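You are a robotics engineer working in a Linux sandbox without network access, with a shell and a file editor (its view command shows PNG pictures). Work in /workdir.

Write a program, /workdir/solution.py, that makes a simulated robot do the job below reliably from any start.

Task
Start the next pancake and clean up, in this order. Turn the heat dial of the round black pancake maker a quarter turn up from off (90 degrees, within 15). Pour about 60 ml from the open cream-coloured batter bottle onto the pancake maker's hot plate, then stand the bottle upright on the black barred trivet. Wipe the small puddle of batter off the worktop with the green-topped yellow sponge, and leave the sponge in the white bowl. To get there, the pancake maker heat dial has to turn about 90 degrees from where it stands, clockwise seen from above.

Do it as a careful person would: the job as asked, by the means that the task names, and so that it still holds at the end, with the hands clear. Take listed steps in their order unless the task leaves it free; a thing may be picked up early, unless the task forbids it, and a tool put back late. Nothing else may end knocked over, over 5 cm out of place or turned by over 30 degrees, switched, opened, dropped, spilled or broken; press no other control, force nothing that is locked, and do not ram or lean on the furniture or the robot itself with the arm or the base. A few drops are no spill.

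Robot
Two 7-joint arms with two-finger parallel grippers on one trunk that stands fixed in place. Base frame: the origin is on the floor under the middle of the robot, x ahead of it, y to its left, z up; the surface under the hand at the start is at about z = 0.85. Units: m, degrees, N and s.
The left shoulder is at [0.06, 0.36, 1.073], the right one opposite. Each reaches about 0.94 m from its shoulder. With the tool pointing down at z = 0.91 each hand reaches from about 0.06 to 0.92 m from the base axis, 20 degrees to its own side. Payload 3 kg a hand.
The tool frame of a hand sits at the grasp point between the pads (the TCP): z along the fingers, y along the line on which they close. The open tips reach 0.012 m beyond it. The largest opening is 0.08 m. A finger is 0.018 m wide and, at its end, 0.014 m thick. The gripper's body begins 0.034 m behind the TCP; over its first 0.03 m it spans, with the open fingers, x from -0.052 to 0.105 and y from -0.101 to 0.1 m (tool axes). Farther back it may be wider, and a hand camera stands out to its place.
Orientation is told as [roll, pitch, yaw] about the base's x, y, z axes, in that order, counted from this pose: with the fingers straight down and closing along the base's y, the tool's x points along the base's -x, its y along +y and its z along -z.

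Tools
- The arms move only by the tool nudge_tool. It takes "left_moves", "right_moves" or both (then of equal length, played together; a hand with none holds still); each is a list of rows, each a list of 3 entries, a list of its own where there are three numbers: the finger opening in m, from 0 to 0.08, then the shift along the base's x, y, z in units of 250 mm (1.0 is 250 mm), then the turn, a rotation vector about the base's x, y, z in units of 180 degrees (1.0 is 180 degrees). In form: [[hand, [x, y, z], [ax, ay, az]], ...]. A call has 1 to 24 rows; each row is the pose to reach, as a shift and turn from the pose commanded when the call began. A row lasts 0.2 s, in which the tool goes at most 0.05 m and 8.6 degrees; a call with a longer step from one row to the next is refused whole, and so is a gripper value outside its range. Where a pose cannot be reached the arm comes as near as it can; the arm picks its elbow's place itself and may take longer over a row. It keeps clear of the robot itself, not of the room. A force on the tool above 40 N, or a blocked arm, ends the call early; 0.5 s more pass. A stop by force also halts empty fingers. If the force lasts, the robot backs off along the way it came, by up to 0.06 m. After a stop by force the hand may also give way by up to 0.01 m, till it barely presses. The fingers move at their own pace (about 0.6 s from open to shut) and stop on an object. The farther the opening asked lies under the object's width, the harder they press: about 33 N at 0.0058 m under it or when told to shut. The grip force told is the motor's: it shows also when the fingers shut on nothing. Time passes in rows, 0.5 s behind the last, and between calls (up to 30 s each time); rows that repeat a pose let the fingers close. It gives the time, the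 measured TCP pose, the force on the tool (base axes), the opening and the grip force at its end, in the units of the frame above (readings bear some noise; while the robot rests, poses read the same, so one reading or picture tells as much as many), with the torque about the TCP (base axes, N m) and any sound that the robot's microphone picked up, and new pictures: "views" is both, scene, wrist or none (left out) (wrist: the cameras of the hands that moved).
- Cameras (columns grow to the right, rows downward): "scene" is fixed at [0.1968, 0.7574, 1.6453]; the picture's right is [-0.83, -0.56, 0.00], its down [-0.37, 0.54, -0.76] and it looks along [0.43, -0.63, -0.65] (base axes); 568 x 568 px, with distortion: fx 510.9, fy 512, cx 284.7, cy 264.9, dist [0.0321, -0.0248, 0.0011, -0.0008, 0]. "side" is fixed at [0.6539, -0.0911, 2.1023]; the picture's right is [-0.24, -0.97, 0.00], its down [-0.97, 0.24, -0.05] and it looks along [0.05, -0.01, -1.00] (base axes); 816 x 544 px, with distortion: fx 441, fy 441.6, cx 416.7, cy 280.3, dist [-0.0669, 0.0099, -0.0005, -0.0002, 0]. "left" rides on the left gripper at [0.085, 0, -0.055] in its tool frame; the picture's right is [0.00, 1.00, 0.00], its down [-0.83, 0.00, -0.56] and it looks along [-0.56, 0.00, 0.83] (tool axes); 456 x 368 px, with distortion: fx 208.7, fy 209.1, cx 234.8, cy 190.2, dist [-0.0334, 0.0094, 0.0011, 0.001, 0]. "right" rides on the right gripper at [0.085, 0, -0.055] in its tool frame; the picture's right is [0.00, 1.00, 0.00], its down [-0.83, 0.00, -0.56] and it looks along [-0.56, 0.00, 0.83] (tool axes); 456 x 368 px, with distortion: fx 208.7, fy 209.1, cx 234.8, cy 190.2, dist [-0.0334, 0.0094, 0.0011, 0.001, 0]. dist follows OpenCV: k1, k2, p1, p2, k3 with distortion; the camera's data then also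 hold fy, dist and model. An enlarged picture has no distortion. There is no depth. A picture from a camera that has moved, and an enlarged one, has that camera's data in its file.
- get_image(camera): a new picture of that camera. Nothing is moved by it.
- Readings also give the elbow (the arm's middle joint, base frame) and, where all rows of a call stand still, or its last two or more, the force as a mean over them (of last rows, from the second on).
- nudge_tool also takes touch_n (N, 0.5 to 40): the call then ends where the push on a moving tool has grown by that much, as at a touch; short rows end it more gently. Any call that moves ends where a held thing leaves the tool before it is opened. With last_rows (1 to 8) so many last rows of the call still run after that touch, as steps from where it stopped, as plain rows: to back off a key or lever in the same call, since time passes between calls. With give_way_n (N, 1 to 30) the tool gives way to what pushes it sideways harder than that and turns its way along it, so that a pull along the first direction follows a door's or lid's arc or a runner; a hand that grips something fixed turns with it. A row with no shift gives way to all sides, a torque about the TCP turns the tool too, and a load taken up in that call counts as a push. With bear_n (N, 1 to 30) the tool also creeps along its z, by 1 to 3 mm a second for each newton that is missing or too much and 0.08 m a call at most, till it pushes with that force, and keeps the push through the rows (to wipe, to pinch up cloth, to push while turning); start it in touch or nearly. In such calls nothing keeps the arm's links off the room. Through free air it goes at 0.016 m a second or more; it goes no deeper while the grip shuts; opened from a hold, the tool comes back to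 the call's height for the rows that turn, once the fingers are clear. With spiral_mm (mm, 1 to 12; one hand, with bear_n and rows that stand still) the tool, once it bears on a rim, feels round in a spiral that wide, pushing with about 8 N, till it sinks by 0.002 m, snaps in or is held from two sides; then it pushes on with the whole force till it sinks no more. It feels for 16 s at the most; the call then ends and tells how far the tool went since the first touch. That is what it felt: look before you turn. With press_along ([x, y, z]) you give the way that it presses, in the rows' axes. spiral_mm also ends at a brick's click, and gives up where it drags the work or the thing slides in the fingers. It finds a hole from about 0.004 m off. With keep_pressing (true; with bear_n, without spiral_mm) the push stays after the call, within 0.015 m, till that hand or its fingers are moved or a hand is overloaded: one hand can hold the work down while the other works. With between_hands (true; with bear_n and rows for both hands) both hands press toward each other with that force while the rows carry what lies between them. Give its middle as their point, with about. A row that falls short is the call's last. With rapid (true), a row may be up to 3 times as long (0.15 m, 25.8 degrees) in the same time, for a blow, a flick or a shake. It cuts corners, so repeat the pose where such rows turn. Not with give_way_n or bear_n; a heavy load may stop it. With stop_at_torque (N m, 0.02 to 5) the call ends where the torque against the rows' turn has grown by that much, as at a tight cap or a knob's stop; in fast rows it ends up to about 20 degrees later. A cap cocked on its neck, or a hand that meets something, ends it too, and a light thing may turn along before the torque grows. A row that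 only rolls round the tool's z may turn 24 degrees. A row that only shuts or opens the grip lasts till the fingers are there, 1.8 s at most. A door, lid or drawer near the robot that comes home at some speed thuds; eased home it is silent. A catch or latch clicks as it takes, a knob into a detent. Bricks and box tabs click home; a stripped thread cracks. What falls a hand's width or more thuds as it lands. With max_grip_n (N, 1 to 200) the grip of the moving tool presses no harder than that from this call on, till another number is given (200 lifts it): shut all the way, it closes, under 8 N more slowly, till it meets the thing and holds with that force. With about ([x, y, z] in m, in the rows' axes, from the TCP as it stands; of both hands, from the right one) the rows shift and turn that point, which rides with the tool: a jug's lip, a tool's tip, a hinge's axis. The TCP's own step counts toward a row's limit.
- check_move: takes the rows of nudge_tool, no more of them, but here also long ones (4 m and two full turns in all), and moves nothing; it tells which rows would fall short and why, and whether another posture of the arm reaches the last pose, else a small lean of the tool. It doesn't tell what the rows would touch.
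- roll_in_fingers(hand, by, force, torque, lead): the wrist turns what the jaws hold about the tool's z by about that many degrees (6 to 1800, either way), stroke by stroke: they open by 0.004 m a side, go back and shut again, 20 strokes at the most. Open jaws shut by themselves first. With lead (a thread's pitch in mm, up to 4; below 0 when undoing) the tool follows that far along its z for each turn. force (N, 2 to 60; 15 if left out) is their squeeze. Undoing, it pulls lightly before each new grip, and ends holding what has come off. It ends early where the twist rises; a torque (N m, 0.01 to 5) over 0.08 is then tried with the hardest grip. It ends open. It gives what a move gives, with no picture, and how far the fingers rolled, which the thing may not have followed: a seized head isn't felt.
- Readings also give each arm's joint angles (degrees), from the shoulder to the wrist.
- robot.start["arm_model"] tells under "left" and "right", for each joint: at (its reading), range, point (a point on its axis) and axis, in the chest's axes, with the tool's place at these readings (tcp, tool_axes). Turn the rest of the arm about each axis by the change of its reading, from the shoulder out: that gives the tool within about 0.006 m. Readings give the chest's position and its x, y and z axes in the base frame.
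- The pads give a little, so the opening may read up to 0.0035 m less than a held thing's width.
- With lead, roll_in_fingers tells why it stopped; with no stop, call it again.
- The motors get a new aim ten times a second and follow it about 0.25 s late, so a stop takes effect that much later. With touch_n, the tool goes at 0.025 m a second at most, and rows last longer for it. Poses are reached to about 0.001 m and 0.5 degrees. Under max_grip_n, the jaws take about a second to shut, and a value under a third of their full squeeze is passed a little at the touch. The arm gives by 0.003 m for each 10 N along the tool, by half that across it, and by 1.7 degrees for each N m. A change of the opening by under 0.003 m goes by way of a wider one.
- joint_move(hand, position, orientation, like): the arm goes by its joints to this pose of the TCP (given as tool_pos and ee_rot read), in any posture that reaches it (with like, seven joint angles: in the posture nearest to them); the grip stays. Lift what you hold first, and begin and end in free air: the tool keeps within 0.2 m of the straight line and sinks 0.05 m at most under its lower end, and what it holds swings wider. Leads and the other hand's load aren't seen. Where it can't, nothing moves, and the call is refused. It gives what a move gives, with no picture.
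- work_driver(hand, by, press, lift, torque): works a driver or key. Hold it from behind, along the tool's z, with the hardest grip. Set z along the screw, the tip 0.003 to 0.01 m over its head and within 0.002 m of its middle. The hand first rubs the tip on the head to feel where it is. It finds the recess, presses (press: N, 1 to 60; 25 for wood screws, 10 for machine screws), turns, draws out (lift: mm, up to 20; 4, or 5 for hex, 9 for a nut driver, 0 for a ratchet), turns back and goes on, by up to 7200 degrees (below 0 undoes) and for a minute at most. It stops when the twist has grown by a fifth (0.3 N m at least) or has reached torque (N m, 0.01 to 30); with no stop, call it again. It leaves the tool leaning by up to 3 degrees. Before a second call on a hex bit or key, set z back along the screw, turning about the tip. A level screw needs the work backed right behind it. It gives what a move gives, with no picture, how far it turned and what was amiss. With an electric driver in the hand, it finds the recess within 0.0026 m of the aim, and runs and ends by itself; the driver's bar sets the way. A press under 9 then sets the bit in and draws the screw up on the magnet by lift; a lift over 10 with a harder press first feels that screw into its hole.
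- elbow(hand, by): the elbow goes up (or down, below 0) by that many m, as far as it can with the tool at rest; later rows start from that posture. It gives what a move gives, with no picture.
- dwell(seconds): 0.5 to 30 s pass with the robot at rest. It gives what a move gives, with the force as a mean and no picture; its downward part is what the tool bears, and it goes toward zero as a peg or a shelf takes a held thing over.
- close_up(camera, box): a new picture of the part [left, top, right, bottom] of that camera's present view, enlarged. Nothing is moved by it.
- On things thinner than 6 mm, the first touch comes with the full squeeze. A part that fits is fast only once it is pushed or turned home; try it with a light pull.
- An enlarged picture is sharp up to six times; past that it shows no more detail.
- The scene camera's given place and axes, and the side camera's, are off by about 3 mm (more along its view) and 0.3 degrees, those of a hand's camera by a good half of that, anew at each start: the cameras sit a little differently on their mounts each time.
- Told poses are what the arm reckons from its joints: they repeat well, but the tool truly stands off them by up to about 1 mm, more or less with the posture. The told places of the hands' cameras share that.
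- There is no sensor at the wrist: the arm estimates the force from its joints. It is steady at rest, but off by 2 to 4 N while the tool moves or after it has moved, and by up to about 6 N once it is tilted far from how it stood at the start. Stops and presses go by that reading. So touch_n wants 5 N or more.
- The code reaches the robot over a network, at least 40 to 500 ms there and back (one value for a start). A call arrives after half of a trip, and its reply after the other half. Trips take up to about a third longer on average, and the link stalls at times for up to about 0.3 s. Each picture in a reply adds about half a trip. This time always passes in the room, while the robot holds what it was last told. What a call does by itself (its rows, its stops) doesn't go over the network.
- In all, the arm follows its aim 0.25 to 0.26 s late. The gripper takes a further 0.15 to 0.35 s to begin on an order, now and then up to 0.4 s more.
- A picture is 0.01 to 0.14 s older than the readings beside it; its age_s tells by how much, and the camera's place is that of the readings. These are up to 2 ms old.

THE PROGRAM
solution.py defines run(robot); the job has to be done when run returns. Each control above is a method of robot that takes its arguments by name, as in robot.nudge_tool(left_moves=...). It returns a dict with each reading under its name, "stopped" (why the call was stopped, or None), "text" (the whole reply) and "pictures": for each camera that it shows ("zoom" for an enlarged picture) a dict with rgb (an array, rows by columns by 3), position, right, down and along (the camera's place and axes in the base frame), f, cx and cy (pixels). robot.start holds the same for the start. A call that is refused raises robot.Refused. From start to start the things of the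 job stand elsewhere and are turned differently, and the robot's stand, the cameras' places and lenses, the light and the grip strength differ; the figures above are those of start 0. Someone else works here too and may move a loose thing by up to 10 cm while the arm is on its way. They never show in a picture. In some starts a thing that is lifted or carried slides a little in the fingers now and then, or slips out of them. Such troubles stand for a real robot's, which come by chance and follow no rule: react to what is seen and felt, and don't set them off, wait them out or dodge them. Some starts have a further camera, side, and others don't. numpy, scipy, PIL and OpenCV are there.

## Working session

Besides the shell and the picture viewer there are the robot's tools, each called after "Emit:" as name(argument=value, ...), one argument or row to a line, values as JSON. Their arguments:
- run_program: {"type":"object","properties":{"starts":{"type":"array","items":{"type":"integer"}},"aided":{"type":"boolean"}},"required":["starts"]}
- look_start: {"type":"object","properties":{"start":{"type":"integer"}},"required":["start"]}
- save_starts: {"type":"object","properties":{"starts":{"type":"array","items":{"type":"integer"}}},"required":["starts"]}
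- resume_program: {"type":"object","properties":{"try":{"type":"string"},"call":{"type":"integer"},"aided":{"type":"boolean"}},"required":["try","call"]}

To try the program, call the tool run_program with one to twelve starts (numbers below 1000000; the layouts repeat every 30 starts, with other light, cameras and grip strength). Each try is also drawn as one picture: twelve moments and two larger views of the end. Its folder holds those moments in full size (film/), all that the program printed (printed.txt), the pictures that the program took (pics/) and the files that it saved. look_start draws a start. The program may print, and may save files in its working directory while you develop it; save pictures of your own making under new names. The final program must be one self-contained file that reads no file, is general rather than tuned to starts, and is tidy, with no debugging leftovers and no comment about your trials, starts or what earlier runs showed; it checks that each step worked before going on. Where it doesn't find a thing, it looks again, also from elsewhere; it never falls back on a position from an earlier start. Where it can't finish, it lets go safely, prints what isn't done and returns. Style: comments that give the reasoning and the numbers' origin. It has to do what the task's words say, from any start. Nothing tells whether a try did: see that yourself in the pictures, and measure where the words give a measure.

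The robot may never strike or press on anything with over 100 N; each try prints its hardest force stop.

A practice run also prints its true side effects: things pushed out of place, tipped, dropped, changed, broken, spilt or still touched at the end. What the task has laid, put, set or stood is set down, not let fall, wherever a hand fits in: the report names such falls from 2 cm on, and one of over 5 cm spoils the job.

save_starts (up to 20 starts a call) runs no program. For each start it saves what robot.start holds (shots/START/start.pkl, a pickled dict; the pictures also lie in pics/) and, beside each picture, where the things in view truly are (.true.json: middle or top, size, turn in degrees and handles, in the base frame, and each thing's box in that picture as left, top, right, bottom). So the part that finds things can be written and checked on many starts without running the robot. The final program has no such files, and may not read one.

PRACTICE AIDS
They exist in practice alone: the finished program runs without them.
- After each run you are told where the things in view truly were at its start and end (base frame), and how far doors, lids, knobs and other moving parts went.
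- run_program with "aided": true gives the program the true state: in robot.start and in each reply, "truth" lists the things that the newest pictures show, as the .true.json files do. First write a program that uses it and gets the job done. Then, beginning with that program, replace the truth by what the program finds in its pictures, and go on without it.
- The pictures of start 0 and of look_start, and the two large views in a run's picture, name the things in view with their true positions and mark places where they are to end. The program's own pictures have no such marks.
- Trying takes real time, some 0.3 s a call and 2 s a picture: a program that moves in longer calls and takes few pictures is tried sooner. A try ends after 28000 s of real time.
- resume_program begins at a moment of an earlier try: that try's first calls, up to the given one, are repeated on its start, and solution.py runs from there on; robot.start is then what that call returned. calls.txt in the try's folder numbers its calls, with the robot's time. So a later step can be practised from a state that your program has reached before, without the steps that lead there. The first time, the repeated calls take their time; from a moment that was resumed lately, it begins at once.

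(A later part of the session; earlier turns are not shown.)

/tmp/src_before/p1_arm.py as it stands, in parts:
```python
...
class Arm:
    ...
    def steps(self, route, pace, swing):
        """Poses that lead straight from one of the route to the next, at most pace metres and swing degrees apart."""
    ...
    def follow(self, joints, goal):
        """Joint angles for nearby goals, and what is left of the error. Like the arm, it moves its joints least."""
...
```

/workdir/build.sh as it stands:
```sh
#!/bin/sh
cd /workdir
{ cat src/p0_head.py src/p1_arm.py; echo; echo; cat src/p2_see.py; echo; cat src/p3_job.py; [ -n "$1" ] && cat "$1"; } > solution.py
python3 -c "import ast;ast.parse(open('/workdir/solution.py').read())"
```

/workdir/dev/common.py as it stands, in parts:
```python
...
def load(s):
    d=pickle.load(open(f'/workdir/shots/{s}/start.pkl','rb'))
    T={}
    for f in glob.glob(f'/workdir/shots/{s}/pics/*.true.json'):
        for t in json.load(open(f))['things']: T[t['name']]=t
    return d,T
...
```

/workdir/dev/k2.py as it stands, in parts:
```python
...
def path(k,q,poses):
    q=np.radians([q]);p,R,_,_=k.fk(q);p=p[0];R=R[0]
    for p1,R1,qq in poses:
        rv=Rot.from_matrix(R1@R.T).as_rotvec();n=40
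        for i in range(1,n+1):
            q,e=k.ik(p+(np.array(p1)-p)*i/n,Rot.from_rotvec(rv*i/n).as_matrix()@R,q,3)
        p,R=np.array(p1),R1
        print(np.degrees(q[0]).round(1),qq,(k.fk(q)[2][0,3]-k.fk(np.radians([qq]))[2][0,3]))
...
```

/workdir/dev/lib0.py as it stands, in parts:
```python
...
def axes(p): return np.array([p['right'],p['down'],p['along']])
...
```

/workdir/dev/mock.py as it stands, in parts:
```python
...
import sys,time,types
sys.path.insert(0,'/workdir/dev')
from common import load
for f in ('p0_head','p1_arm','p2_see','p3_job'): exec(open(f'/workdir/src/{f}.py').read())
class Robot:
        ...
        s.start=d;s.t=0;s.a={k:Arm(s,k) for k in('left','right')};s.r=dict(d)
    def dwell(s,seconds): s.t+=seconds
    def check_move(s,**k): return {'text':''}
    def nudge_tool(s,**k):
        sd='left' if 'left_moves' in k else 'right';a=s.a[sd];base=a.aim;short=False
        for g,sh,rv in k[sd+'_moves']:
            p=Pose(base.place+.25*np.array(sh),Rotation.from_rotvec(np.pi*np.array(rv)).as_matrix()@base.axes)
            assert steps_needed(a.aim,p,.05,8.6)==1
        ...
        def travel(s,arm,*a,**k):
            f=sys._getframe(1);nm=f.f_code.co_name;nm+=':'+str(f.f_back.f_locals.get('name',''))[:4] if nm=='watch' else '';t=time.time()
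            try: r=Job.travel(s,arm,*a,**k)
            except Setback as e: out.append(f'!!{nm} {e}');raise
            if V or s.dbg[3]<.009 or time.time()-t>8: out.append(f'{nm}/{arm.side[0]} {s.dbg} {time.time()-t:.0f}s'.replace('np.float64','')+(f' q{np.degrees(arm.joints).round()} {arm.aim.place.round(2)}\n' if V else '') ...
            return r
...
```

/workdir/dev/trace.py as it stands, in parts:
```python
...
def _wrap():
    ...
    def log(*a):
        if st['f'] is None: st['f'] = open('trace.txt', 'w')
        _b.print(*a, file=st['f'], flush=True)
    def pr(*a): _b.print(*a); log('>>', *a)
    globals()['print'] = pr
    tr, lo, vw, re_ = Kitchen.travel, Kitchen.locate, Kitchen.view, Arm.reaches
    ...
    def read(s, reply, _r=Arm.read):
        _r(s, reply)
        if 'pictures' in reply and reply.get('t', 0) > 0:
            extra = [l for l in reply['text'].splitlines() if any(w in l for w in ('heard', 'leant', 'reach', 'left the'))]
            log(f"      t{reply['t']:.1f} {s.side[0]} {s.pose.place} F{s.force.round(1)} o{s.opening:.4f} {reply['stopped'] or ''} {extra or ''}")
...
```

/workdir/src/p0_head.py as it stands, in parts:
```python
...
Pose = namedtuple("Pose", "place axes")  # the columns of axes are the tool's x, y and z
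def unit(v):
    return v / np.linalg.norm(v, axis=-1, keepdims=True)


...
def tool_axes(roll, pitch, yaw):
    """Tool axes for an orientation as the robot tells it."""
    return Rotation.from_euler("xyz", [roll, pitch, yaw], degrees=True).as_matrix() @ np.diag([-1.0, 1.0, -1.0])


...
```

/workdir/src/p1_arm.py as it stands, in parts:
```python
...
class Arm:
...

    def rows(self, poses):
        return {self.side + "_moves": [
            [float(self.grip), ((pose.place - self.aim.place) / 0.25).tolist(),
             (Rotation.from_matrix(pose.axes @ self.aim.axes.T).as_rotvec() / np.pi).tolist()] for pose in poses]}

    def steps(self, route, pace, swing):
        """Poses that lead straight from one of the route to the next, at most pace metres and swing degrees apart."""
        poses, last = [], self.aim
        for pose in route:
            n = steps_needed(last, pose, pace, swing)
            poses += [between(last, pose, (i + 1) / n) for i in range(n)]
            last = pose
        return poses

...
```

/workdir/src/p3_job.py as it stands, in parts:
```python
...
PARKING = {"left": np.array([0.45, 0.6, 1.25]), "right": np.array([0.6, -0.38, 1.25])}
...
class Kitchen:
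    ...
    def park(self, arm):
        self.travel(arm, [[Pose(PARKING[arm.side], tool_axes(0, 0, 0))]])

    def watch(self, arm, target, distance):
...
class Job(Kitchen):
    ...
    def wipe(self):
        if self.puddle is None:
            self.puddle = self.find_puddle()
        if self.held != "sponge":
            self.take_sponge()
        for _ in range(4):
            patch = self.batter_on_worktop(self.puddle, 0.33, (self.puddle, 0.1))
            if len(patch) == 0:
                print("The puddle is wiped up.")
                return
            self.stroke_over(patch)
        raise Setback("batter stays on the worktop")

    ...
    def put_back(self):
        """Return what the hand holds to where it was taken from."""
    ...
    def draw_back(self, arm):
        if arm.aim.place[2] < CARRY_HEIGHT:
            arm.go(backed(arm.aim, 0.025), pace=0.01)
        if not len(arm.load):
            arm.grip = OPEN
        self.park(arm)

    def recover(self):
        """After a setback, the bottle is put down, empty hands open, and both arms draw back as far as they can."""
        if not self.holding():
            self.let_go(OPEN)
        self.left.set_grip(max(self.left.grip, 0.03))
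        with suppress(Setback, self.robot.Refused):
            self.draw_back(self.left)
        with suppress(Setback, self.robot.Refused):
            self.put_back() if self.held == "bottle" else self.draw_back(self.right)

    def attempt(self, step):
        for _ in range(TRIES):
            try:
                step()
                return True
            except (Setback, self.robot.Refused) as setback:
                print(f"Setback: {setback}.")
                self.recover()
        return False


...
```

```bash
cd /workdir; for s in 0 8 13; do grep -m3 "NOT REACHED" runs/018_start$s/trace.txt; echo; done; cat runs/018_*/trace.txt | grep "NOT REACHED" | sed -E 's/[-0-9.]+/N/g' | cut -c1-330 | sort | uniq -c | sort -rn | head -8; grep -v "NOT REACHED" runs/018_start0/trace.txt | head -90
```

```text
  NOT REACHED right right hand would fall short: row 10, 11, 12, 13, 14, 15, 16, 17, 18, 19, 20, 21, 22, 23 (row 10: joint 5, 6 at its end (1 is at the shoulder); short by 0.003 m and 30.0 degrees; another posture of the arm reaches the last pose)
  NOT REACHED right right hand would fall short: row 15, 16, 18 (row 15: the arm would meet the robot's body; short by 0.004 m and 68.0 degrees; another posture of the arm reaches the last pose)
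  NOT REACHED right right hand would fall short: row 10, 11, 12, 13, 14, 15, 16, 17, 18, 19, 20, 21, 22, 23 (row 10: the arm would meet the robot's body; short by 0.003 m and 50.0 degrees; another posture of the arm reaches the last pose)

  NOT REACHED right right hand would fall short: row 16 (row 16: the arm is stretched; short by 0.119 m and 267.0 degrees; another posture of the arm reaches the last pose)
  NOT REACHED right right hand would fall short: row 17 (row 17: the arm is stretched; short by 0.0 m and 275.0 degrees; another posture of the arm reaches the last pose)
  NOT REACHED right right hand would fall short: row 16 (row 16: the arm is stretched; short by 0.117 m and 263.0 degrees; another posture of the arm reaches the last pose)

  NOT REACHED right right hand would fall short: row 18 (row 18: the arm is stretched; short by 0.001 m and 306.0 degrees; another posture of the arm reaches the last pose)
  NOT REACHED right right hand would fall short: row 17 (row 17: the arm is stretched; short by 0.125 m and 286.0 degrees; another posture of the arm reaches the last pose)
  NOT REACHED right right hand would fall short: row 17 (row 17: the arm is stretched; short by 0.125 m and 286.0 degrees; another posture of the arm reaches the last pose)

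   2338   NOT REACHED right right hand would fall short: row N (row N: the arm is stretched; short by N m and N degrees; another posture of the arm reaches the last pose)
    300   NOT REACHED right right hand would fall short: row N, N, N, N, N, N, N, N, N, N, N, N, N, N (row N: the arm would meet the robot's body; short by N m and N degrees; another posture of the arm reaches the last pose)
    186   NOT REACHED right right hand would fall short: row N, N, N (row N: joint N at its end (N is at the shoulder); short by N m and N degrees; another posture of the arm reaches the last pose)
    100   NOT REACHED right right hand would fall short: row N, N, N, N, N, N, N, N, N, N, N, N, N, N (row N: joint N, N at its end (N is at the shoulder); short by N m and N degrees; another posture of the arm reaches the last pose)
     76   NOT REACHED right right hand would fall short: row N, N, N, N, N, N, N, N, N, N, N (row N: joint N, N at its end (N is at the shoulder); short by N m and N degrees; another posture of the arm reaches the last pose)
     60   NOT REACHED right right hand would fall short: row N, N, N, N, N, N, N, N, N, N, N, N, N (row N: the arm is stretched; short by N m and N degrees; another posture of the arm reaches the last pose)
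     60   NOT REACHED right right hand would fall short: row N, N, N (row N: the arm would meet the robot's body; short by N m and N degrees; another posture of the arm reaches the last pose)
     42   NOT REACHED right right hand would fall short: row N, N (row N: the arm is stretched; short by N m and N degrees; another posture of the arm reaches the last pose)
   view 1 scene __init__ run
    locate pancake maker 0.6 [0.6858 0.2773 0.912 ] [0.671]
    locate trivet 0.6 [ 0.446 -0.441  0.868] [0.617]
    locate dinner plate 0.6 [ 0.7602 -0.1147  0.872 ] [0.701]
    locate bottle 0.6 [0.542 0.005 0.85 ] [0.918 0.826]
    locate sponge 0.6 [  0.4454  -0.2405 167.9381] [0.063 0.09 ]
   view 2 left __init__ run
    locate pancake maker 0.6 [0.678  0.2894 0.912 ] [0.841]
    locate dinner plate 0.6 [ 0.755 -0.098  0.872] [0.748]
   view 3 right __init__ run
    locate trivet 0.6 [ 0.446 -0.428  0.868] [0.713]
    locate bowl 0.6 [ 0.9047 -0.3607  0.918 ] [0.842]
    locate dinner plate 0.6 [ 0.7513 -0.1033  0.872 ] [0.932]
      t8.0 l [0.4497 0.6002 1.2498] F[0.9 0.  0.8] o0.0801  
  travel park/l [None, 0.93, 0.0, 0.043, 1.0, 1.0] q[ -9. -19. -19. 112.  -6.  87. -26.] [0.4497 0.6002 1.2498]
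      t12.0 r [ 0.4948 -0.1275  1.2585] F[ 0.9 -1.2  1.2] o0.0801  
  travel watch/r [None, 0.93, 17.0, 0.037, 55.0, 80.0] q[ 15.  -9.  12. 101.  -0.  92. -32.] [ 0.4948 -0.1275  1.2585]
   view 4 right take_stock attempt
    locate pancake maker 0.6 [0.682 0.284 0.912] [0.603]
    locate dinner plate 0.6 [ 0.7533 -0.1033  0.872 ] [0.932]
    locate bottle 0.6 [0.542 0.015 0.85 ] [0.891 0.553]
    locate sponge 0.6 [  0.4475  -0.2342 169.9597] [0.062 0.091]
      t19.1 r [ 0.6693 -0.3759  1.2679] F[-1.1 -0.6  1.8] o0.0801  
  travel watch/r [None, 0.93, 3.0, 0.015, 60.0, 80.0] q[ -3.  22.  -6.  58.  18. 111.  56.] [ 0.6693 -0.3759  1.2679]
   view 5 right take_stock attempt
    locate trivet 0.6 [ 0.445 -0.426  0.868] [0.789]
    locate bowl 0.6 [ 0.904 -0.358  0.918] [0.893]
    locate dinner plate 0.6 [ 0.751 -0.101  0.872] [0.937]
    locate sponge 0.6 [  0.4443  -0.2319 169.5093] [0.062 0.092]
      t24.3 r [ 0.6001 -0.3793  1.2494] F[-0.1 -1.2 -0.2] o0.0801  
  travel park/r [None, 0.93, 0.0, 0.038, 1.0, 1.0] q[-0. -3. -2. 96.  0. 87. -2.] [ 0.6001 -0.3793  1.2494]
      t29.1 l [0.6819 0.2647 1.2676] F[-0.9  0.9  1.6] o0.0801  
  travel watch/l [None, 0.93, 2.0, 0.018, 59.0, 80.0] q[ 14.  19.   2.  64. -19. 101. -78.] [0.6819 0.2647 1.2676]
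   view 6 left find turn_dial
    locate pancake maker 0.6 [0.68  0.288 0.912] [0.831]
    locate dinner plate 0.6 [ 0.7563 -0.0997  0.872 ] [0.768]
    locate sponge 0.6 [  0.4499  -0.2345 177.0124] [0.054 0.091]
    find_panel 162.0 [0.9]
      t34.8 l [0.5134 0.3425 0.9745] F[-0.7  0.9  1.5] o0.0801  
  travel read/l [None, 0.93, 0.0, 0.032, 1.0, 1.0] q[  7.  -3.  -4. 136.  -4.  58. -13.] [0.5134 0.3425 0.9745]
   view 7 left look_closely read
   view 8 left read turn_dial
    read_dial (array([0.5082, 0.3427, 0.8883]), np.float64(0.0)) [0.402 0.402 0.891]
      t40.1 l [0.4909 0.3918 0.9586] F[ 2.4  0.  -1.8] o0.0801  
  travel read/l [None, 0.93, 0.0, 0.041, 1.0, 1.0] q[ -2.  -6. -15. 146.  50.  56.  13.] [0.4909 0.3918 0.9586]
   view 9 left look_closely read
   view 10 left read turn_dial
    read_dial (array([0.5061, 0.3414, 0.8876]), np.float64(-1.0)) [0.397 0.397 0.872]
      t43.9 l [0.474  0.3515 0.9704] F[-0.1  2.7  1.3] o0.0801  
  travel turn_dial/l [None, 0.93, 0.0, 0.02, 1.0, 1.0] q[ -4. -20.   9. 164.  34.  15.  46.] [0.474  0.3515 0.9704]
      t45.4 l [0.4851 0.3485 0.9423] F[-0.3  0.6  0.2] o0.0303  
      t47.9 l [0.5003 0.3434 0.9057] F[-0.4 -0.9  3.7] o0.0303  
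      t50.8 l [0.5005 0.3433 0.906 ] F[0.6 0.6 2.7] o0.0078  
      t54.2 l [0.5005 0.3433 0.906 ] F[0. 2. 1.] o0.0078  
      t55.6 l [0.5005 0.3433 0.9061] F[0.2 2.  0.4] o0.0299  
      t57.2 l [0.474  0.3525 0.9697] F[ 0.1  2.2 -0.1] o0.0299  
      t60.6 l [0.5136 0.3429 0.9743] F[-2.5  1.4  0.2] o0.0796  
  travel read/l [None, 0.93, 0.0, 0.032, 1.0, 1.0] q[-14.  -3.  17. 136.  -2.  58. -14.] [0.5136 0.3429 0.9743]
   view 11 left look_closely read
   view 12 left read turn_dial
    read_dial (array([0.5081, 0.3426, 0.8883]), np.float64(92.0)) [0.406 0.406 1.063]
>> The heat dial stands at 92 degrees.
      t65.2 l [0.4498 0.6003 1.2496] F[ 0.  -0.8  1.7] o0.0796  
  travel park/l [None, 0.93, 0.0, 0.042, 1.0, 1.0] q[-27. -18.  -4. 112.  -1.  86. -31.] [0.4498 0.6003 1.2496]
      t69.2 r [0.5581 0.006  1.2683] F[ 0.4 -1.5  1.5] o0.0801  
  travel watch/r [None, 0.93, 4.0, 0.016, 50.0, 80.0] q[ 20.  23.  14.  59.  12. 107.  67.] [0.5581 0.006  1.2683]
   view 13 right find take_bottle
    locate pancake maker 0.6 [0.6715 0.2808 0.912 ] [0.731]
    locate trivet 0.6 [ 0.443 -0.425  0.868] [0.665]
    locate bowl 0.6 [ 0.905 -0.359  0.918] [0.736]
    locate dinner plate 0.6 [ 0.751 -0.101  0.872] [0.92]
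    locate bottle 0.6 [0.538 0.016 0.85 ] [0.962 0.444]
    locate sponge 0.6 [  0.4432  -0.2322 170.1564] [0.062 0.091]
  travel take_bottle/r FAILED the right arm has no clear way q[ 20.  23.  14.  59.  12. 107.  67.]
>> Setback: the right arm has no clear way.
      t100.5 r [0.5581 0.0058 1.2684] F[ 0.  -1.8  1. ] o0.0801  
      t101.7 l [0.4497 0.6003 1.2497] F[-1.3  0.7  1.4] o0.0796  
      t103.5 l [0.4497 0.6003 1.2497] F[-1.4  0.6  1.4] o0.0796  
  travel park/l [None, 0.93, 0.0, 0.048, 1.0, 1.0] q[-27. -18.  -4. 112.  -1.  86. -31.] [0.4497 0.6003 1.2497]
      t107.2 r [ 0.5996 -0.3803  1.2501] F[-0.3 -1.8  0.7] o0.0801  
  travel park/r [None, 0.93, 0.0, 0.039, 1.0, 1.0] q[-1. -3. -2. 96.  0. 87. -2.] [ 0.5996 -0.3803  1.2501]
      t109.1 l [0.4499 0.5999 1.2499] F[-0.5  0.6  1.9] o0.0796  
  travel park/l [None, 0.93, 0.0, 0.048, 1.0, 1.0] q[-27. -18.  -4. 112.  -1.  86. -31.] [0.4499 0.5999 1.2499]
      t113.2 r [0.5543 0.0063 1.268 ] F[-0.7 -1.4  0.6] o0.0801  
  travel watch/r [None, 0.93, 4.0, 0.017, 50.0, 80.0] q[ 20.  22.  15.  61.  12. 106.  67.] [0.5543 0.0063 1.268 ]
   view 14 right find take_bottle
    locate pancake maker 0.6 [0.6715 0.2808 0.912 ] [0.731]
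    locate trivet 0.6 [ 0.4428 -0.4256  0.868 ] [0.67]
    locate bowl 0.6 [ 0.905 -0.359  0.918] [0.738]
    locate dinner plate 0.6 [ 0.751 -0.101  0.872] [0.919]
```

```bash
cd /workdir && cat > dev/ed.py <<'EOF'
def sub(path, old, new):
    s=open(path).read(); assert s.count(old)==1,(path,old[:60],s.count(old)); open(path,'w').write(s.replace(old,new))
def between(path, a, b, new):
    s=open(path).read(); i=s.index(a); j=s.index(b,i) if b else len(s); open(path,'w').write(s[:i]+new+s[j:])
P0,P1,P2,P3=('/workdir/src/'+f+'.py' for f in ('p0_head','p1_arm','p2_see','p3_job'))
EOF
python3 - <<'EOF'
import sys;sys.path.insert(0,'/workdir/dev')
from ed import *
between(P1,'    def rows(','    def steps(','''    def rows(self, poses):
        rows, last = [], np.zeros(3)
        for pose in poses:
            spin = Rotation.from_matrix(pose.axes @ self.aim.axes.T).as_rotvec() / np.pi
            last = spin - 2 * unit(spin) if np.linalg.norm(spin - last) > 1 else spin  # go on past a half turn
            rows.append([float(self.grip), ((pose.place - self.aim.place) / 0.25).tolist(), last.tolist()])
        return {self.side + "_moves": rows}

''')
sub('/workdir/dev/trace.py',"    def pr(*a): _b.print(*a); log('>>', *a)\n","""    class Quit(Exception): pass
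    def pr(*a):
        _b.print(*a); log('>>', *a)
        if a[0].startswith('Setback') and 'slid' not in a[0] and 'slipped' not in a[0]:
            st[a[0]] = st.get(a[0], 0) + 1
            if st[a[0]] > 1: raise Quit
    def run_(robot, _r=run):
        try: _r(robot)
        except Quit: pass
    globals()['run'] = run_
""")
EOF
OMP_NUM_THREADS=1 OPENBLAS_NUM_THREADS=1 python3 dev/mock.py "[29]" 1 0 1 | cut -c1-200
```

```text
29 sim 303s cpu 40s park/l (None, 0.93, 0, (0.042), 1, 1) 0s q[ -5. -20. -22. 111.  -7.  87. -25.] [0.45 0.6  1.25]
 | watch:/r (None, 0.93, 5, (0.014), 55, 80) 1s q[ 18.  24.  15.  55.   5. 118.  35.] [ 0.56 -0.05  1.27]
 | watch:/r (None, 0.93, 3, (0.044), 58, 80) 1s q[ -6.  22.  -2.  58.  17. 111.  56.] [ 0.67 -0.38  1.27]
 | park/r (None, 0.93, 0, (0.038), 1, 1) 0s q[-3. -3.  1. 96.  0. 87. -2.] [ 0.6  -0.38  1.25]
 | watch:panc/l (None, 0.93, 6, (0.012), 65, 80) 1s q[  1.  26. -12.  52.  13. 121.  24.] [0.65 0.4  1.27]
 | read/l (None, 0.93, 0, (0.021), 1, 1) 0s q[  5. -11. -14. 144.  -9.  56. -21.] [0.46 0.44 0.97]
 | read/l (None, 0.93, 0, (0.042), 1, 1) 0s q[ -5.  -7. -28. 146.  40.  62.   7.] [0.44 0.49 0.96]
 | turn_dial/l (None, 0.93, 0, (0.009), 1, 1) 0s q[ -9. -28.  -6. 169.  28.  20.  34.] [0.42 0.45 0.97]
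 | read/l (None, 0.93, 0, (0.035), 1, 1) 0s q[-14. -10.   4. 144.  -5.  56. -24.] [0.46 0.44 0.97]
 | park/l (None, 0.93, 0, (0.041), 1, 1) 0s q[-23. -18.  -7. 112.  -2.  86. -30.] [0.45 0.6  1.25]
 | watch:bott/r (None, 0.93, 5, (0.027), 47, 80) 1s q[ 20.   7.  29.  80.  11. 105.  52.] [0.39 0.07 1.27]
 | take_bottle/r (110, 0.93, 15, (0.011), 4, 22) 3s q[ 31.  -5.  61. 132. -79.  97. -50.] [0.25 0.09 1.16]
 | watch:panc/l (None, 0.93, 6, (0.012), 63, 80) 1s q[-11.  25.   7.  52.   6. 120.  28.] [0.65 0.4  1.27]
 | pour/r (None, 0.93, 0, (0.01), 5, 5) 0s q[  32.   50.   38.   81. -130.   78.  -59.] [0.61 0.25 1.04]
 | park/l (None, 0.93, 0, (0.028), 1, 1) 0s q[-25. -18.  -6. 112.  -2.  86. -30.] [0.45 0.6  1.25]
 | carry_bottle_over/r (None, 0.93, 12, (0.016), 6, 25) 0s q[  23.    5.   55.  142. -102.   87.  -35.] [0.35 0.07 1.04]
 | park/l (None, 0.93, 0, (0.048), 1, 1) 0s q[-25. -18.  -6. 112.  -2.  86. -30.] [0.45 0.6  1.25]
 | watch:bott/r (None, 0.93, 5, (0.015), 46, 80) 1s q[-11.  13.  67.  81.   4. 105.  58.] [0.39 0.07 1.27]
 | !!take_bottle the right arm has no clear way | Setback: the right arm has no clear way. | park/l (None, 0.93, 0, (0.048), 1, 1) 0s q[-25. -18.  -6. 112.  -2.  86. -30.] [0.45 0.6  1.25]
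 | park/r (None, 0.93, 0, (0.037), 1, 1) 0s q[-43.  -4.  39.  96.   3.  87.  -4.] [ 0.6  -0.38  1.25]
 | park/l (None, 0.93, 0, (0.048), 1, 1) 0s q[-25. -18.  -6. 112.  -2.  86. -30.] [0.45 0.6  1.25]
 | watch:bott/r (None, 0.93, 5, (0.027), 45, 80) 1s q[-14.  16.  73.  81.   1. 104.  59.] [0.39 0.07 1.27]
 | take_bottle/r (110, 0.93, 16, (0.016), 8, 22) 3s q[-44.  16. 139. 142. -93. 102. -50.] [0.25 0.07 1.16]
 | watch:panc/l (None, 0.93, 6, (0.012), 63, 80) 1s q[-12.  25.   9.  52.   5. 120.  28.] [0.65 0.4  1.27]
 | pour/r (None, 0.93, 0, (0.01), 5, 5) 0s q[-94. -53. 135.  79. -82.  44. -50.] [0.61 0.25 1.04]
 | park/l (None, 0.93, 0, (0.028), 1, 1) 0s q[-27. -18.  -4. 112.  -1.  86. -31.] [0.45 0.6  1.25]
 | carry_bottle_over/r (None, 0.93, 12, (0.016), 4, 25) 0s q[-45.  -6. 122. 142. -98.  79. -34.] [0.35 0.07 1.04]
 | watch:triv/r (None, 0.93, 6, (0.039), 38, 80) 1s q[-82.  59. 130. 104. -40. 133.  17.] [ 0.43 -0.38  1.27]
 | watch:bott/r (None, 0.93, 5, (0.027), 47, 80) 1s q[-17.  20.  79.  81.  -3. 104.  62.] [0.39 0.07 1.27]
 | park/l (None, 0.93, 0, (0.048), 1, 1) 0s q[-27. -18.  -4. 112.  -1.  86. -31.] [0.45 0.6  1.25]
 | watch:bott/r (None, 0.93, 5, (0.048), 46, 80) 1s q[-17.  20.  79.  81.  -3. 104.  62.] [0.39 0.07 1.27]
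 | take_bottle/r (110, 0.93, 16, (0.016), 6, 22) 3s q[-35.  18. 132. 142. -95. 105. -50.] [0.25 0.07 1.16]
 | carry_bottle_over/r (None, 0.93, 6, (0.012), 7, 25) 0s q[ -83.   42.  118.  168. -101.  126.  -34.] [ 0.41 -0.38  1.04]
 | watch:bott/r (None, 0.93, 5, (0.038), 55, 80) 1s q[-97.  48. 127. 104. -27. 122.  34.] [ 0.43 -0.39  1.27]
 | watch:/r (None, 0.93, 5, (0.02), 58, 80) 1s q[-17.  36.  72.  68. -20. 111.  49.] [ 0.56 -0.05  1.22]
 | watch:spon/r (None, 0.93, 5, (0.047), 56, 80) 1s q[-28.  32.  75.  75. -18. 109.  44.] [ 0.56 -0.1   1.22]
 | take_sponge/r (None, 0.93, 0, (0.027), 4, 10) 0s q[-47.  23.  79. 123. -28.  55.  48.] [ 0.54 -0.1   0.99]
 | watch:/r (None, 0.93, 5, (0.038), 51, 80) 1s q[-35.  22.  81. 104. -20.  76.  51.] [ 0.52 -0.01  1.12]
 | stroke_over/r (None, 0.93, 5, (0.037), 4, 12) 0s q[-43.  20.  77. 134. -29.  45.  55.] [ 0.48 -0.08  0.93]
 | watch:/r (None, 0.93, 5, (0.038), 51, 80) 1s q[-34.  21.  80. 104. -19.  76.  51.] [ 0.52 -0.01  1.12]
 | watch:bowl/r (None, 0.93, 15, (0.012), 26, 80) 1s q[-18.  47.  56.  52. -43.  85.  23.] [ 0.82 -0.24  1.17]
 | leave_sponge/r (None, 0.93, 19, (0.006), 18, 35) 5s q[-29.  60.  63.  67. -46.  61. -14.] [ 0.85 -0.24  1.02]
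 | watch:spon/r (None, 0.93, 0, (0.016), 21, 80) 1s q[ -32.   59.   84.   59.  -60.   81. -182.] [ 0.83 -0.25  1.17]
```

```bash
cd /workdir && grep -n "half turn" src/p1_arm.py && grep -n Quit dev/trace.py | head -2 && python3 - <<'EOF'
import sys;sys.path.insert(0,'/workdir/dev')
from ed import *
sub(P3,'''        self.travel(arm, [[Pose(PARKING[arm.side], tool_axes(0, 0, 0))]])
''','''        """Go out of the way. An empty arm also takes up its first posture again, as the elbow wanders with time."""
        self.travel(arm, [[Pose(PARKING[arm.side], tool_axes(0, 0, 0))]])
        if not len(arm.load):
            with suppress(self.robot.Refused):
                arm.read(self.robot.joint_move(hand=arm.side, position=PARKING[arm.side].tolist(),
                                               orientation=[0, 0, 0], like=np.degrees(arm.rest).tolist()))
''')
between(P3,'''        with suppress(Setback, self.robot.Refused):
            self.draw_back(self.left)''','    def attempt(','''        for arm in (self.left, self.right):
            with suppress(Setback, self.robot.Refused):
                if arm is self.right and self.held == "bottle":
                    self.put_back()
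                self.draw_back(arm)

''')
sub(P3,'''        if self.puddle is None:
''','''        if self.puddle is None:
            self.park(self.right)
''')
sub('/workdir/dev/mock.py',"    def dwell(s,seconds): s.t+=seconds\n","""    def dwell(s,seconds): s.t+=seconds
    def joint_move(s,hand,position,orientation,like):
        a=s.a[hand];q=np.radians(like)[None]
        for _ in range(6): q,e=a.follow(q,Pose(a.aim.place[None],a.aim.axes[None]))
        a.joints=q[0];s.r[hand+'_joint angles']=np.degrees(a.joints);return s.r
""")
EOF
./build.sh dev/trace.py; OMP_NUM_THREADS=1 OPENBLAS_NUM_THREADS=1 python3 dev/mock.py "[29,13]" 0 0 1 | cut -c1-200; python3 -c "
import pickle;d=pickle.load(open('shots/0/start.pkl','rb'));print(d['arm_model']['right']['at'],d['right_joint angles'],d['arm_model']['right']['range'])"
```

```text
51:            last = spin - 2 * unit(spin) if np.linalg.norm(spin - last) > 1 else spin  # go on past a half turn
10:    class Quit(Exception): pass
15:            if st[a[0]] > 1: raise Quit
29 sim 242s cpu 26s Setback: the right arm did not get through: out of reach. | Setback: the right arm did not get through: out of reach. | FAIL stand_bottle
13 sim 293s cpu 18s 
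[1.36, -5.78, 1.63, 107.27, 0.2, 78.51, 2.99] [1.4, -5.8, 1.6, 107.3, 0.2, 78.5, 3.0] [[-164.0, 164.0], [-99.0, 99.0], [-164.0, 164.0], [6.0, 174.0], [-164.0, 164.0], [-33.0, 179.0], [-209.0, 119.0]]
```

```bash
cd /workdir && OMP_NUM_THREADS=1 OPENBLAS_NUM_THREADS=1 python3 dev/mock.py "[29]" 1 0 1 | cut -c1-200 | tail -n +11 | grep -v park/l
```

```text
 | watch:bott/r (None, 0.93, 5, (0.027), 47, 80) 1s q[ 25.   7.  24.  80.  12. 106.  51.] [0.39 0.07 1.27]
 | take_bottle/r (110, 0.93, 16, (0.016), 8, 22) 3s q[ 33. -22.  55. 143. -79.  75. -51.] [0.25 0.07 1.16]
 | watch:panc/l (None, 0.93, 6, (0.012), 63, 80) 1s q[  1.  26. -14.  51.  14. 121.  23.] [0.65 0.4  1.27]
 | pour/r (None, 0.93, 0, (0.01), 5, 5) 0s q[  29.   52.   42.   82. -133.   80.  -60.] [0.61 0.25 1.04]
 | carry_bottle_over/r (None, 0.93, 12, (0.016), 6, 25) 0s q[  17.    6.   61.  142. -103.   88.  -35.] [0.35 0.07 1.04]
 | park/r (110, 0.93, 0, (0.034), 1, 1) 0s q[ 5. -3. -7. 96. -0. 87. -2.] [ 0.6  -0.38  1.25]
 | watch:bott/r (None, 0.93, 5, (0.027), 47, 80) 1s q[ 25.   7.  24.  80.  12. 106.  51.] [0.39 0.07 1.27]
 | take_bottle/r (110, 0.93, 16, (0.016), 8, 22) 3s q[ 33. -22.  55. 143. -79.  75. -51.] [0.25 0.07 1.16]
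 | watch:panc/l (None, 0.93, 6, (0.012), 63, 80) 1s q[  1.  26. -14.  51.  14. 121.  23.] [0.65 0.4  1.27]
 | pour/r (None, 0.93, 0, (0.01), 5, 5) 0s q[  29.   52.   42.   82. -133.   80.  -60.] [0.61 0.25 1.04]
 | carry_bottle_over/r (None, 0.93, 12, (0.016), 6, 25) 0s q[  18.    6.   61.  142. -103.   88.  -35.] [0.35 0.07 1.04]
 | park/r (110, 0.93, 0, (0.034), 1, 1) 0s q[ 5. -3. -7. 96. -0. 87. -2.] [ 0.6  -0.38  1.25]
 | watch:triv/r (None, 0.93, 5, (0.046), 63, 80) 1s q[  1. -18.  -4. 107.  -2. 111.  -3.] [ 0.43 -0.39  1.27]
 | watch:bott/r (None, 0.93, 5, (0.027), 47, 80) 1s q[ 21.   7.  28.  80.  11. 105.  51.] [0.39 0.07 1.27]
 | watch:bott/r (None, 0.93, 5, (0.048), 48, 80) 1s q[ 21.   7.  28.  80.  11. 105.  51.] [0.39 0.07 1.27]
 | take_bottle/r (110, 0.93, 16, (0.014), 6, 22) 2s q[ 27. -26.  60. 143. -76.  71. -52.] [0.25 0.07 1.16]
 | park/r (40, 1.06, 0, (0.018), 1, 1) 1s q[-8. -3.  6. 96.  0. 87. -2.] [ 0.6  -0.38  1.25]
 | watch:triv/r (None, 0.93, 5, (0.046), 63, 80) 1s q[  1. -18.  -4. 107.  -2. 111.  -3.] [ 0.43 -0.39  1.27]
 | watch:bott/r (None, 0.93, 5, (0.027), 47, 80) 1s q[ 21.   7.  28.  80.  11. 105.  51.] [0.39 0.07 1.27]
 | watch:bott/r (None, 0.93, 5, (0.048), 48, 80) 1s q[ 21.   7.  28.  80.  11. 105.  51.] [0.39 0.07 1.27]
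 | take_bottle/r (110, 0.93, 16, (0.014), 6, 22) 3s q[ 27. -26.  60. 143. -76.  71. -52.] [0.25 0.07 1.16]
 | park/r (40, 1.06, 0, (0.018), 1, 1) 1s q[-8. -3.  6. 96.  0. 87. -2.] [ 0.6  -0.38  1.25]
 | FAIL stand_bottle
```

Emit:
run_program(
  starts=[0,1,8,11,9,13],
)

```text
start 0: the program ran to its end; ended at 443 s after 225 calls; force stops 0; side effects: none; picture: runs/019_start0/film.png
truly, at the start (base frame, m): pancake maker heat dial middle [0.506, 0.342, 0.894], turned to 0.0 degrees (shut 0.0, open 180.0); batter bottle middle [0.541, 0.017, 0.956], turned -113.0 degrees; pancake maker middle [0.659, 0.295, 0.883], turned 163.0 degrees; trivet middle [0.447, -0.428, 0.859], turned 113.0 degrees; sponge middle [0.447, -0.233, 0.866]; cereal bowl middle [0.909, -0.358, 0.884], turned 102.0 degrees; pancake middle [0.756, -0.1, 0.86]; dinner plate middle [0.755, -0.1, 0.861], turned 180.0 degrees
truly, at the end (base frame, m): pancake maker heat dial middle [0.505, 0.342, 0.894], turned to 90.9 degrees (shut 0.0, open 180.0); batter bottle middle [0.444, -0.428, 0.974], turned -112.0 degrees; pancake maker middle [0.659, 0.295, 0.883], turned 163.0 degrees; trivet middle [0.447, -0.428, 0.859], turned 113.0 degrees; sponge middle [0.916, -0.359, 0.892]; cereal bowl middle [0.909, -0.358, 0.884], turned 102.0 degrees
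truly, parts that move: pancake maker heat dial turns from 0 (shut) to 180 (open) degrees: 0 at the start, 0 to 91.1 on the way, 90.9 at the end
The heat dial stands at 91 degrees.
Setback: the bottle has slid toward the finger tips.
About 74 ml of batter are on the hot plate.
Setback: the bottle has slid toward the finger tips.
The bottle stands on the trivet.
The puddle is wiped up.
The sponge lies in the bowl.
The job is done.

start 1: the program ran to its end; ended at 204 s after 107 calls; force stops 0; side effects: sponge was laid on the spill, not wiped over it; picture: runs/019_start1/film.png
truly, at the start (base frame, m): pancake maker heat dial middle [0.506, 0.391, 0.894], turned to 0.0 degrees (shut 0.0, open 180.0); batter bottle middle [0.403, -0.02, 0.956], turned -77.0 degrees; pancake maker middle [0.659, 0.345, 0.883], turned 163.0 degrees; trivet middle [0.434, -0.347, 0.859], turned 176.0 degrees; sponge middle [0.784, -0.237, 0.866]; cereal bowl middle [0.766, -0.441, 0.884], turned 74.0 degrees
truly, at the end (base frame, m): pancake maker heat dial middle [0.506, 0.391, 0.894], turned to 90.2 degrees (shut 0.0, open 180.0); batter bottle middle [0.434, -0.346, 0.974], turned -109.0 degrees; pancake maker middle [0.659, 0.344, 0.883], turned 163.0 degrees; trivet middle [0.434, -0.347, 0.859], turned 176.0 degrees; sponge middle [0.784, -0.237, 0.866]; cereal bowl middle [0.766, -0.441, 0.884], turned 74.0 degrees; pancake middle [0.756, -0.05, 0.86]; dinner plate middle [0.755, -0.05, 0.861], turned 180.0 degrees
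truly, parts that move: pancake maker heat dial turns from 0 (shut) to 180 (open) degrees: 0 at the start, 0 to 90.2 on the way, 90.2 at the end
The heat dial stands at 90 degrees.
About 84 ml of batter are on the hot plate.
The bottle stands on the trivet.
Setback: the right arm has no clear way.
Setback: the right arm has no clear way.

start 8: the program ran to its end; ended at 234 s after 135 calls; force stops 0; side effects: none; picture: runs/019_start8/film.png
truly, at the start (base frame, m): pancake maker heat dial middle [0.606, 0.291, 0.894], turned to 0.0 degrees (shut 0.0, open 180.0); batter bottle middle [0.482, -0.083, 0.956], turned -86.0 degrees; pancake maker middle [0.759, 0.245, 0.883], turned 163.0 degrees; trivet middle [0.56, -0.35, 0.859], turned 180.0 degrees; sponge middle [0.69, -0.25, 0.866]; cereal bowl middle [0.83, -0.503, 0.884], turned 167.0 degrees
truly, at the end (base frame, m): pancake maker heat dial middle [0.606, 0.291, 0.894], turned to 89.6 degrees (shut 0.0, open 180.0); batter bottle middle [0.559, -0.349, 0.974], turned -64.0 degrees; pancake maker middle [0.759, 0.244, 0.883], turned 163.0 degrees; trivet middle [0.56, -0.35, 0.859], turned 180.0 degrees; sponge middle [0.84, -0.504, 0.893]; cereal bowl middle [0.83, -0.503, 0.884], turned 167.0 degrees; grey turner middle [0.995, -0.7, 0.879], turned 180.0 degrees
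truly, parts that move: pancake maker heat dial turns from 0 (shut) to 180 (open) degrees: 0 at the start, 0 to 89.6 on the way, 89.6 at the end
The heat dial stands at 89 degrees.
About 59 ml of batter are on the hot plate.
The bottle stands on the trivet.
The puddle is wiped up.
The sponge lies in the bowl.
The job is done.

start 11: the program ran to its end; ended at 445 s after 266 calls; force stops 0; side effects: none; picture: runs/019_start11/film.png
truly, at the start (base frame, m): pancake maker heat dial middle [0.606, 0.342, 0.894], turned to 0.0 degrees (shut 0.0, open 180.0); batter bottle middle [0.522, -0.029, 0.956], turned 9.0 degrees; pancake maker middle [0.759, 0.295, 0.883], turned 163.0 degrees; trivet middle [0.585, -0.484, 0.859], turned -94.0 degrees; sponge middle [0.603, -0.259, 0.866]; cereal bowl middle [0.93, -0.419, 0.884], turned -151.0 degrees
truly, at the end (base frame, m): pancake maker heat dial middle [0.606, 0.342, 0.894], turned to 89.2 degrees (shut 0.0, open 180.0); batter bottle middle [0.582, -0.479, 0.974], turned 27.0 degrees; pancake maker middle [0.759, 0.295, 0.883], turned 163.0 degrees; trivet middle [0.585, -0.484, 0.859], turned -94.0 degrees; sponge middle [0.939, -0.428, 0.894]; cereal bowl middle [0.93, -0.419, 0.884], turned -151.0 degrees
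truly, parts that move: pancake maker heat dial turns from 0 (shut) to 180 (open) degrees: 0 at the start, 0 to 89.2 on the way, 89.2 at the end
The heat dial stands at 89 degrees.
About 55 ml of batter are on the hot plate.
Setback: the bottle has slid toward the finger tips.
Setback: the bottle has slid toward the finger tips.
The bottle stands on the trivet.
The puddle is wiped up.
Setback: the sponge is not to be seen.
Setback: the sponge is not to be seen.

start 9: the program ran to its end; ended at 269 s after 149 calls; force stops 0; side effects: none; picture: runs/019_start9/film.png
truly, at the start (base frame, m): pancake maker heat dial middle [0.556, 0.341, 0.894], turned to 0.0 degrees (shut 0.0, open 180.0); batter bottle middle [0.472, 0.009, 0.956], turned 134.0 degrees; pancake maker middle [0.709, 0.295, 0.883], turned 163.0 degrees; trivet middle [0.507, -0.45, 0.859], turned 105.0 degrees; sponge middle [0.504, -0.238, 0.866]; cereal bowl middle [0.908, -0.429, 0.884], turned 82.0 degrees; pancake middle [0.806, -0.1, 0.86]; dinner plate middle [0.805, -0.1, 0.861], turned 180.0 degrees
truly, at the end (base frame, m): pancake maker heat dial middle [0.556, 0.341, 0.894], turned to 89.8 degrees (shut 0.0, open 180.0); batter bottle middle [0.501, -0.444, 0.974], turned 99.0 degrees; pancake maker middle [0.709, 0.294, 0.883], turned 163.0 degrees; trivet middle [0.507, -0.45, 0.859], turned 105.0 degrees; sponge middle [0.915, -0.436, 0.894]; cereal bowl middle [0.908, -0.429, 0.884], turned 82.0 degrees
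truly, parts that move: pancake maker heat dial turns from 0 (shut) to 180 (open) degrees: 0 at the start, 0 to 89.8 on the way, 89.8 at the end
The heat dial stands at 89 degrees.
About 63 ml of batter are on the hot plate.
The bottle stands on the trivet.
The puddle is wiped up.
The sponge lies in the bowl.
The job is done.

start 13: the program ran to its end; ended at 237 s after 146 calls; force stops 0; side effects: none; picture: runs/019_start13/film.png
truly, at the start (base frame, m): pancake maker heat dial middle [0.456, 0.441, 0.894], turned to 0.0 degrees (shut 0.0, open 180.0); batter bottle middle [0.353, -0.119, 0.956], turned 39.0 degrees; pancake maker middle [0.609, 0.395, 0.883], turned 163.0 degrees; trivet middle [0.418, -0.335, 0.859], turned -32.0 degrees; sponge middle [0.54, -0.1, 0.866]; cereal bowl middle [0.765, -0.251, 0.884], turned -34.0 degrees; pancake middle [0.706, 0.0, 0.86]; dinner plate middle [0.705, 0.0, 0.861], turned 180.0 degrees
truly, at the end (base frame, m): pancake maker heat dial middle [0.456, 0.441, 0.894], turned to 90.2 degrees (shut 0.0, open 180.0); batter bottle middle [0.415, -0.335, 0.974], turned 2.0 degrees; pancake maker middle [0.609, 0.395, 0.883], turned 163.0 degrees; trivet middle [0.418, -0.335, 0.859], turned -32.0 degrees; sponge middle [0.764, -0.25, 0.89]; cereal bowl middle [0.765, -0.251, 0.884], turned -34.0 degrees; pancake middle [0.706, 0.0, 0.86]; dinner plate middle [0.705, 0.0, 0.861], turned 180.0 degrees; grey turner middle [0.845, -0.55, 0.879], turned 180.0 degrees
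truly, parts that move: pancake maker heat dial turns from 0 (shut) to 180 (open) degrees: 0 at the start, 0 to 90.2 on the way, 90.2 at the end
The heat dial stands at 90 degrees.
About 67 ml of batter are on the hot plate.
The bottle stands on the trivet.
The puddle is wiped up.
The sponge lies in the bowl.
The job is done.
```

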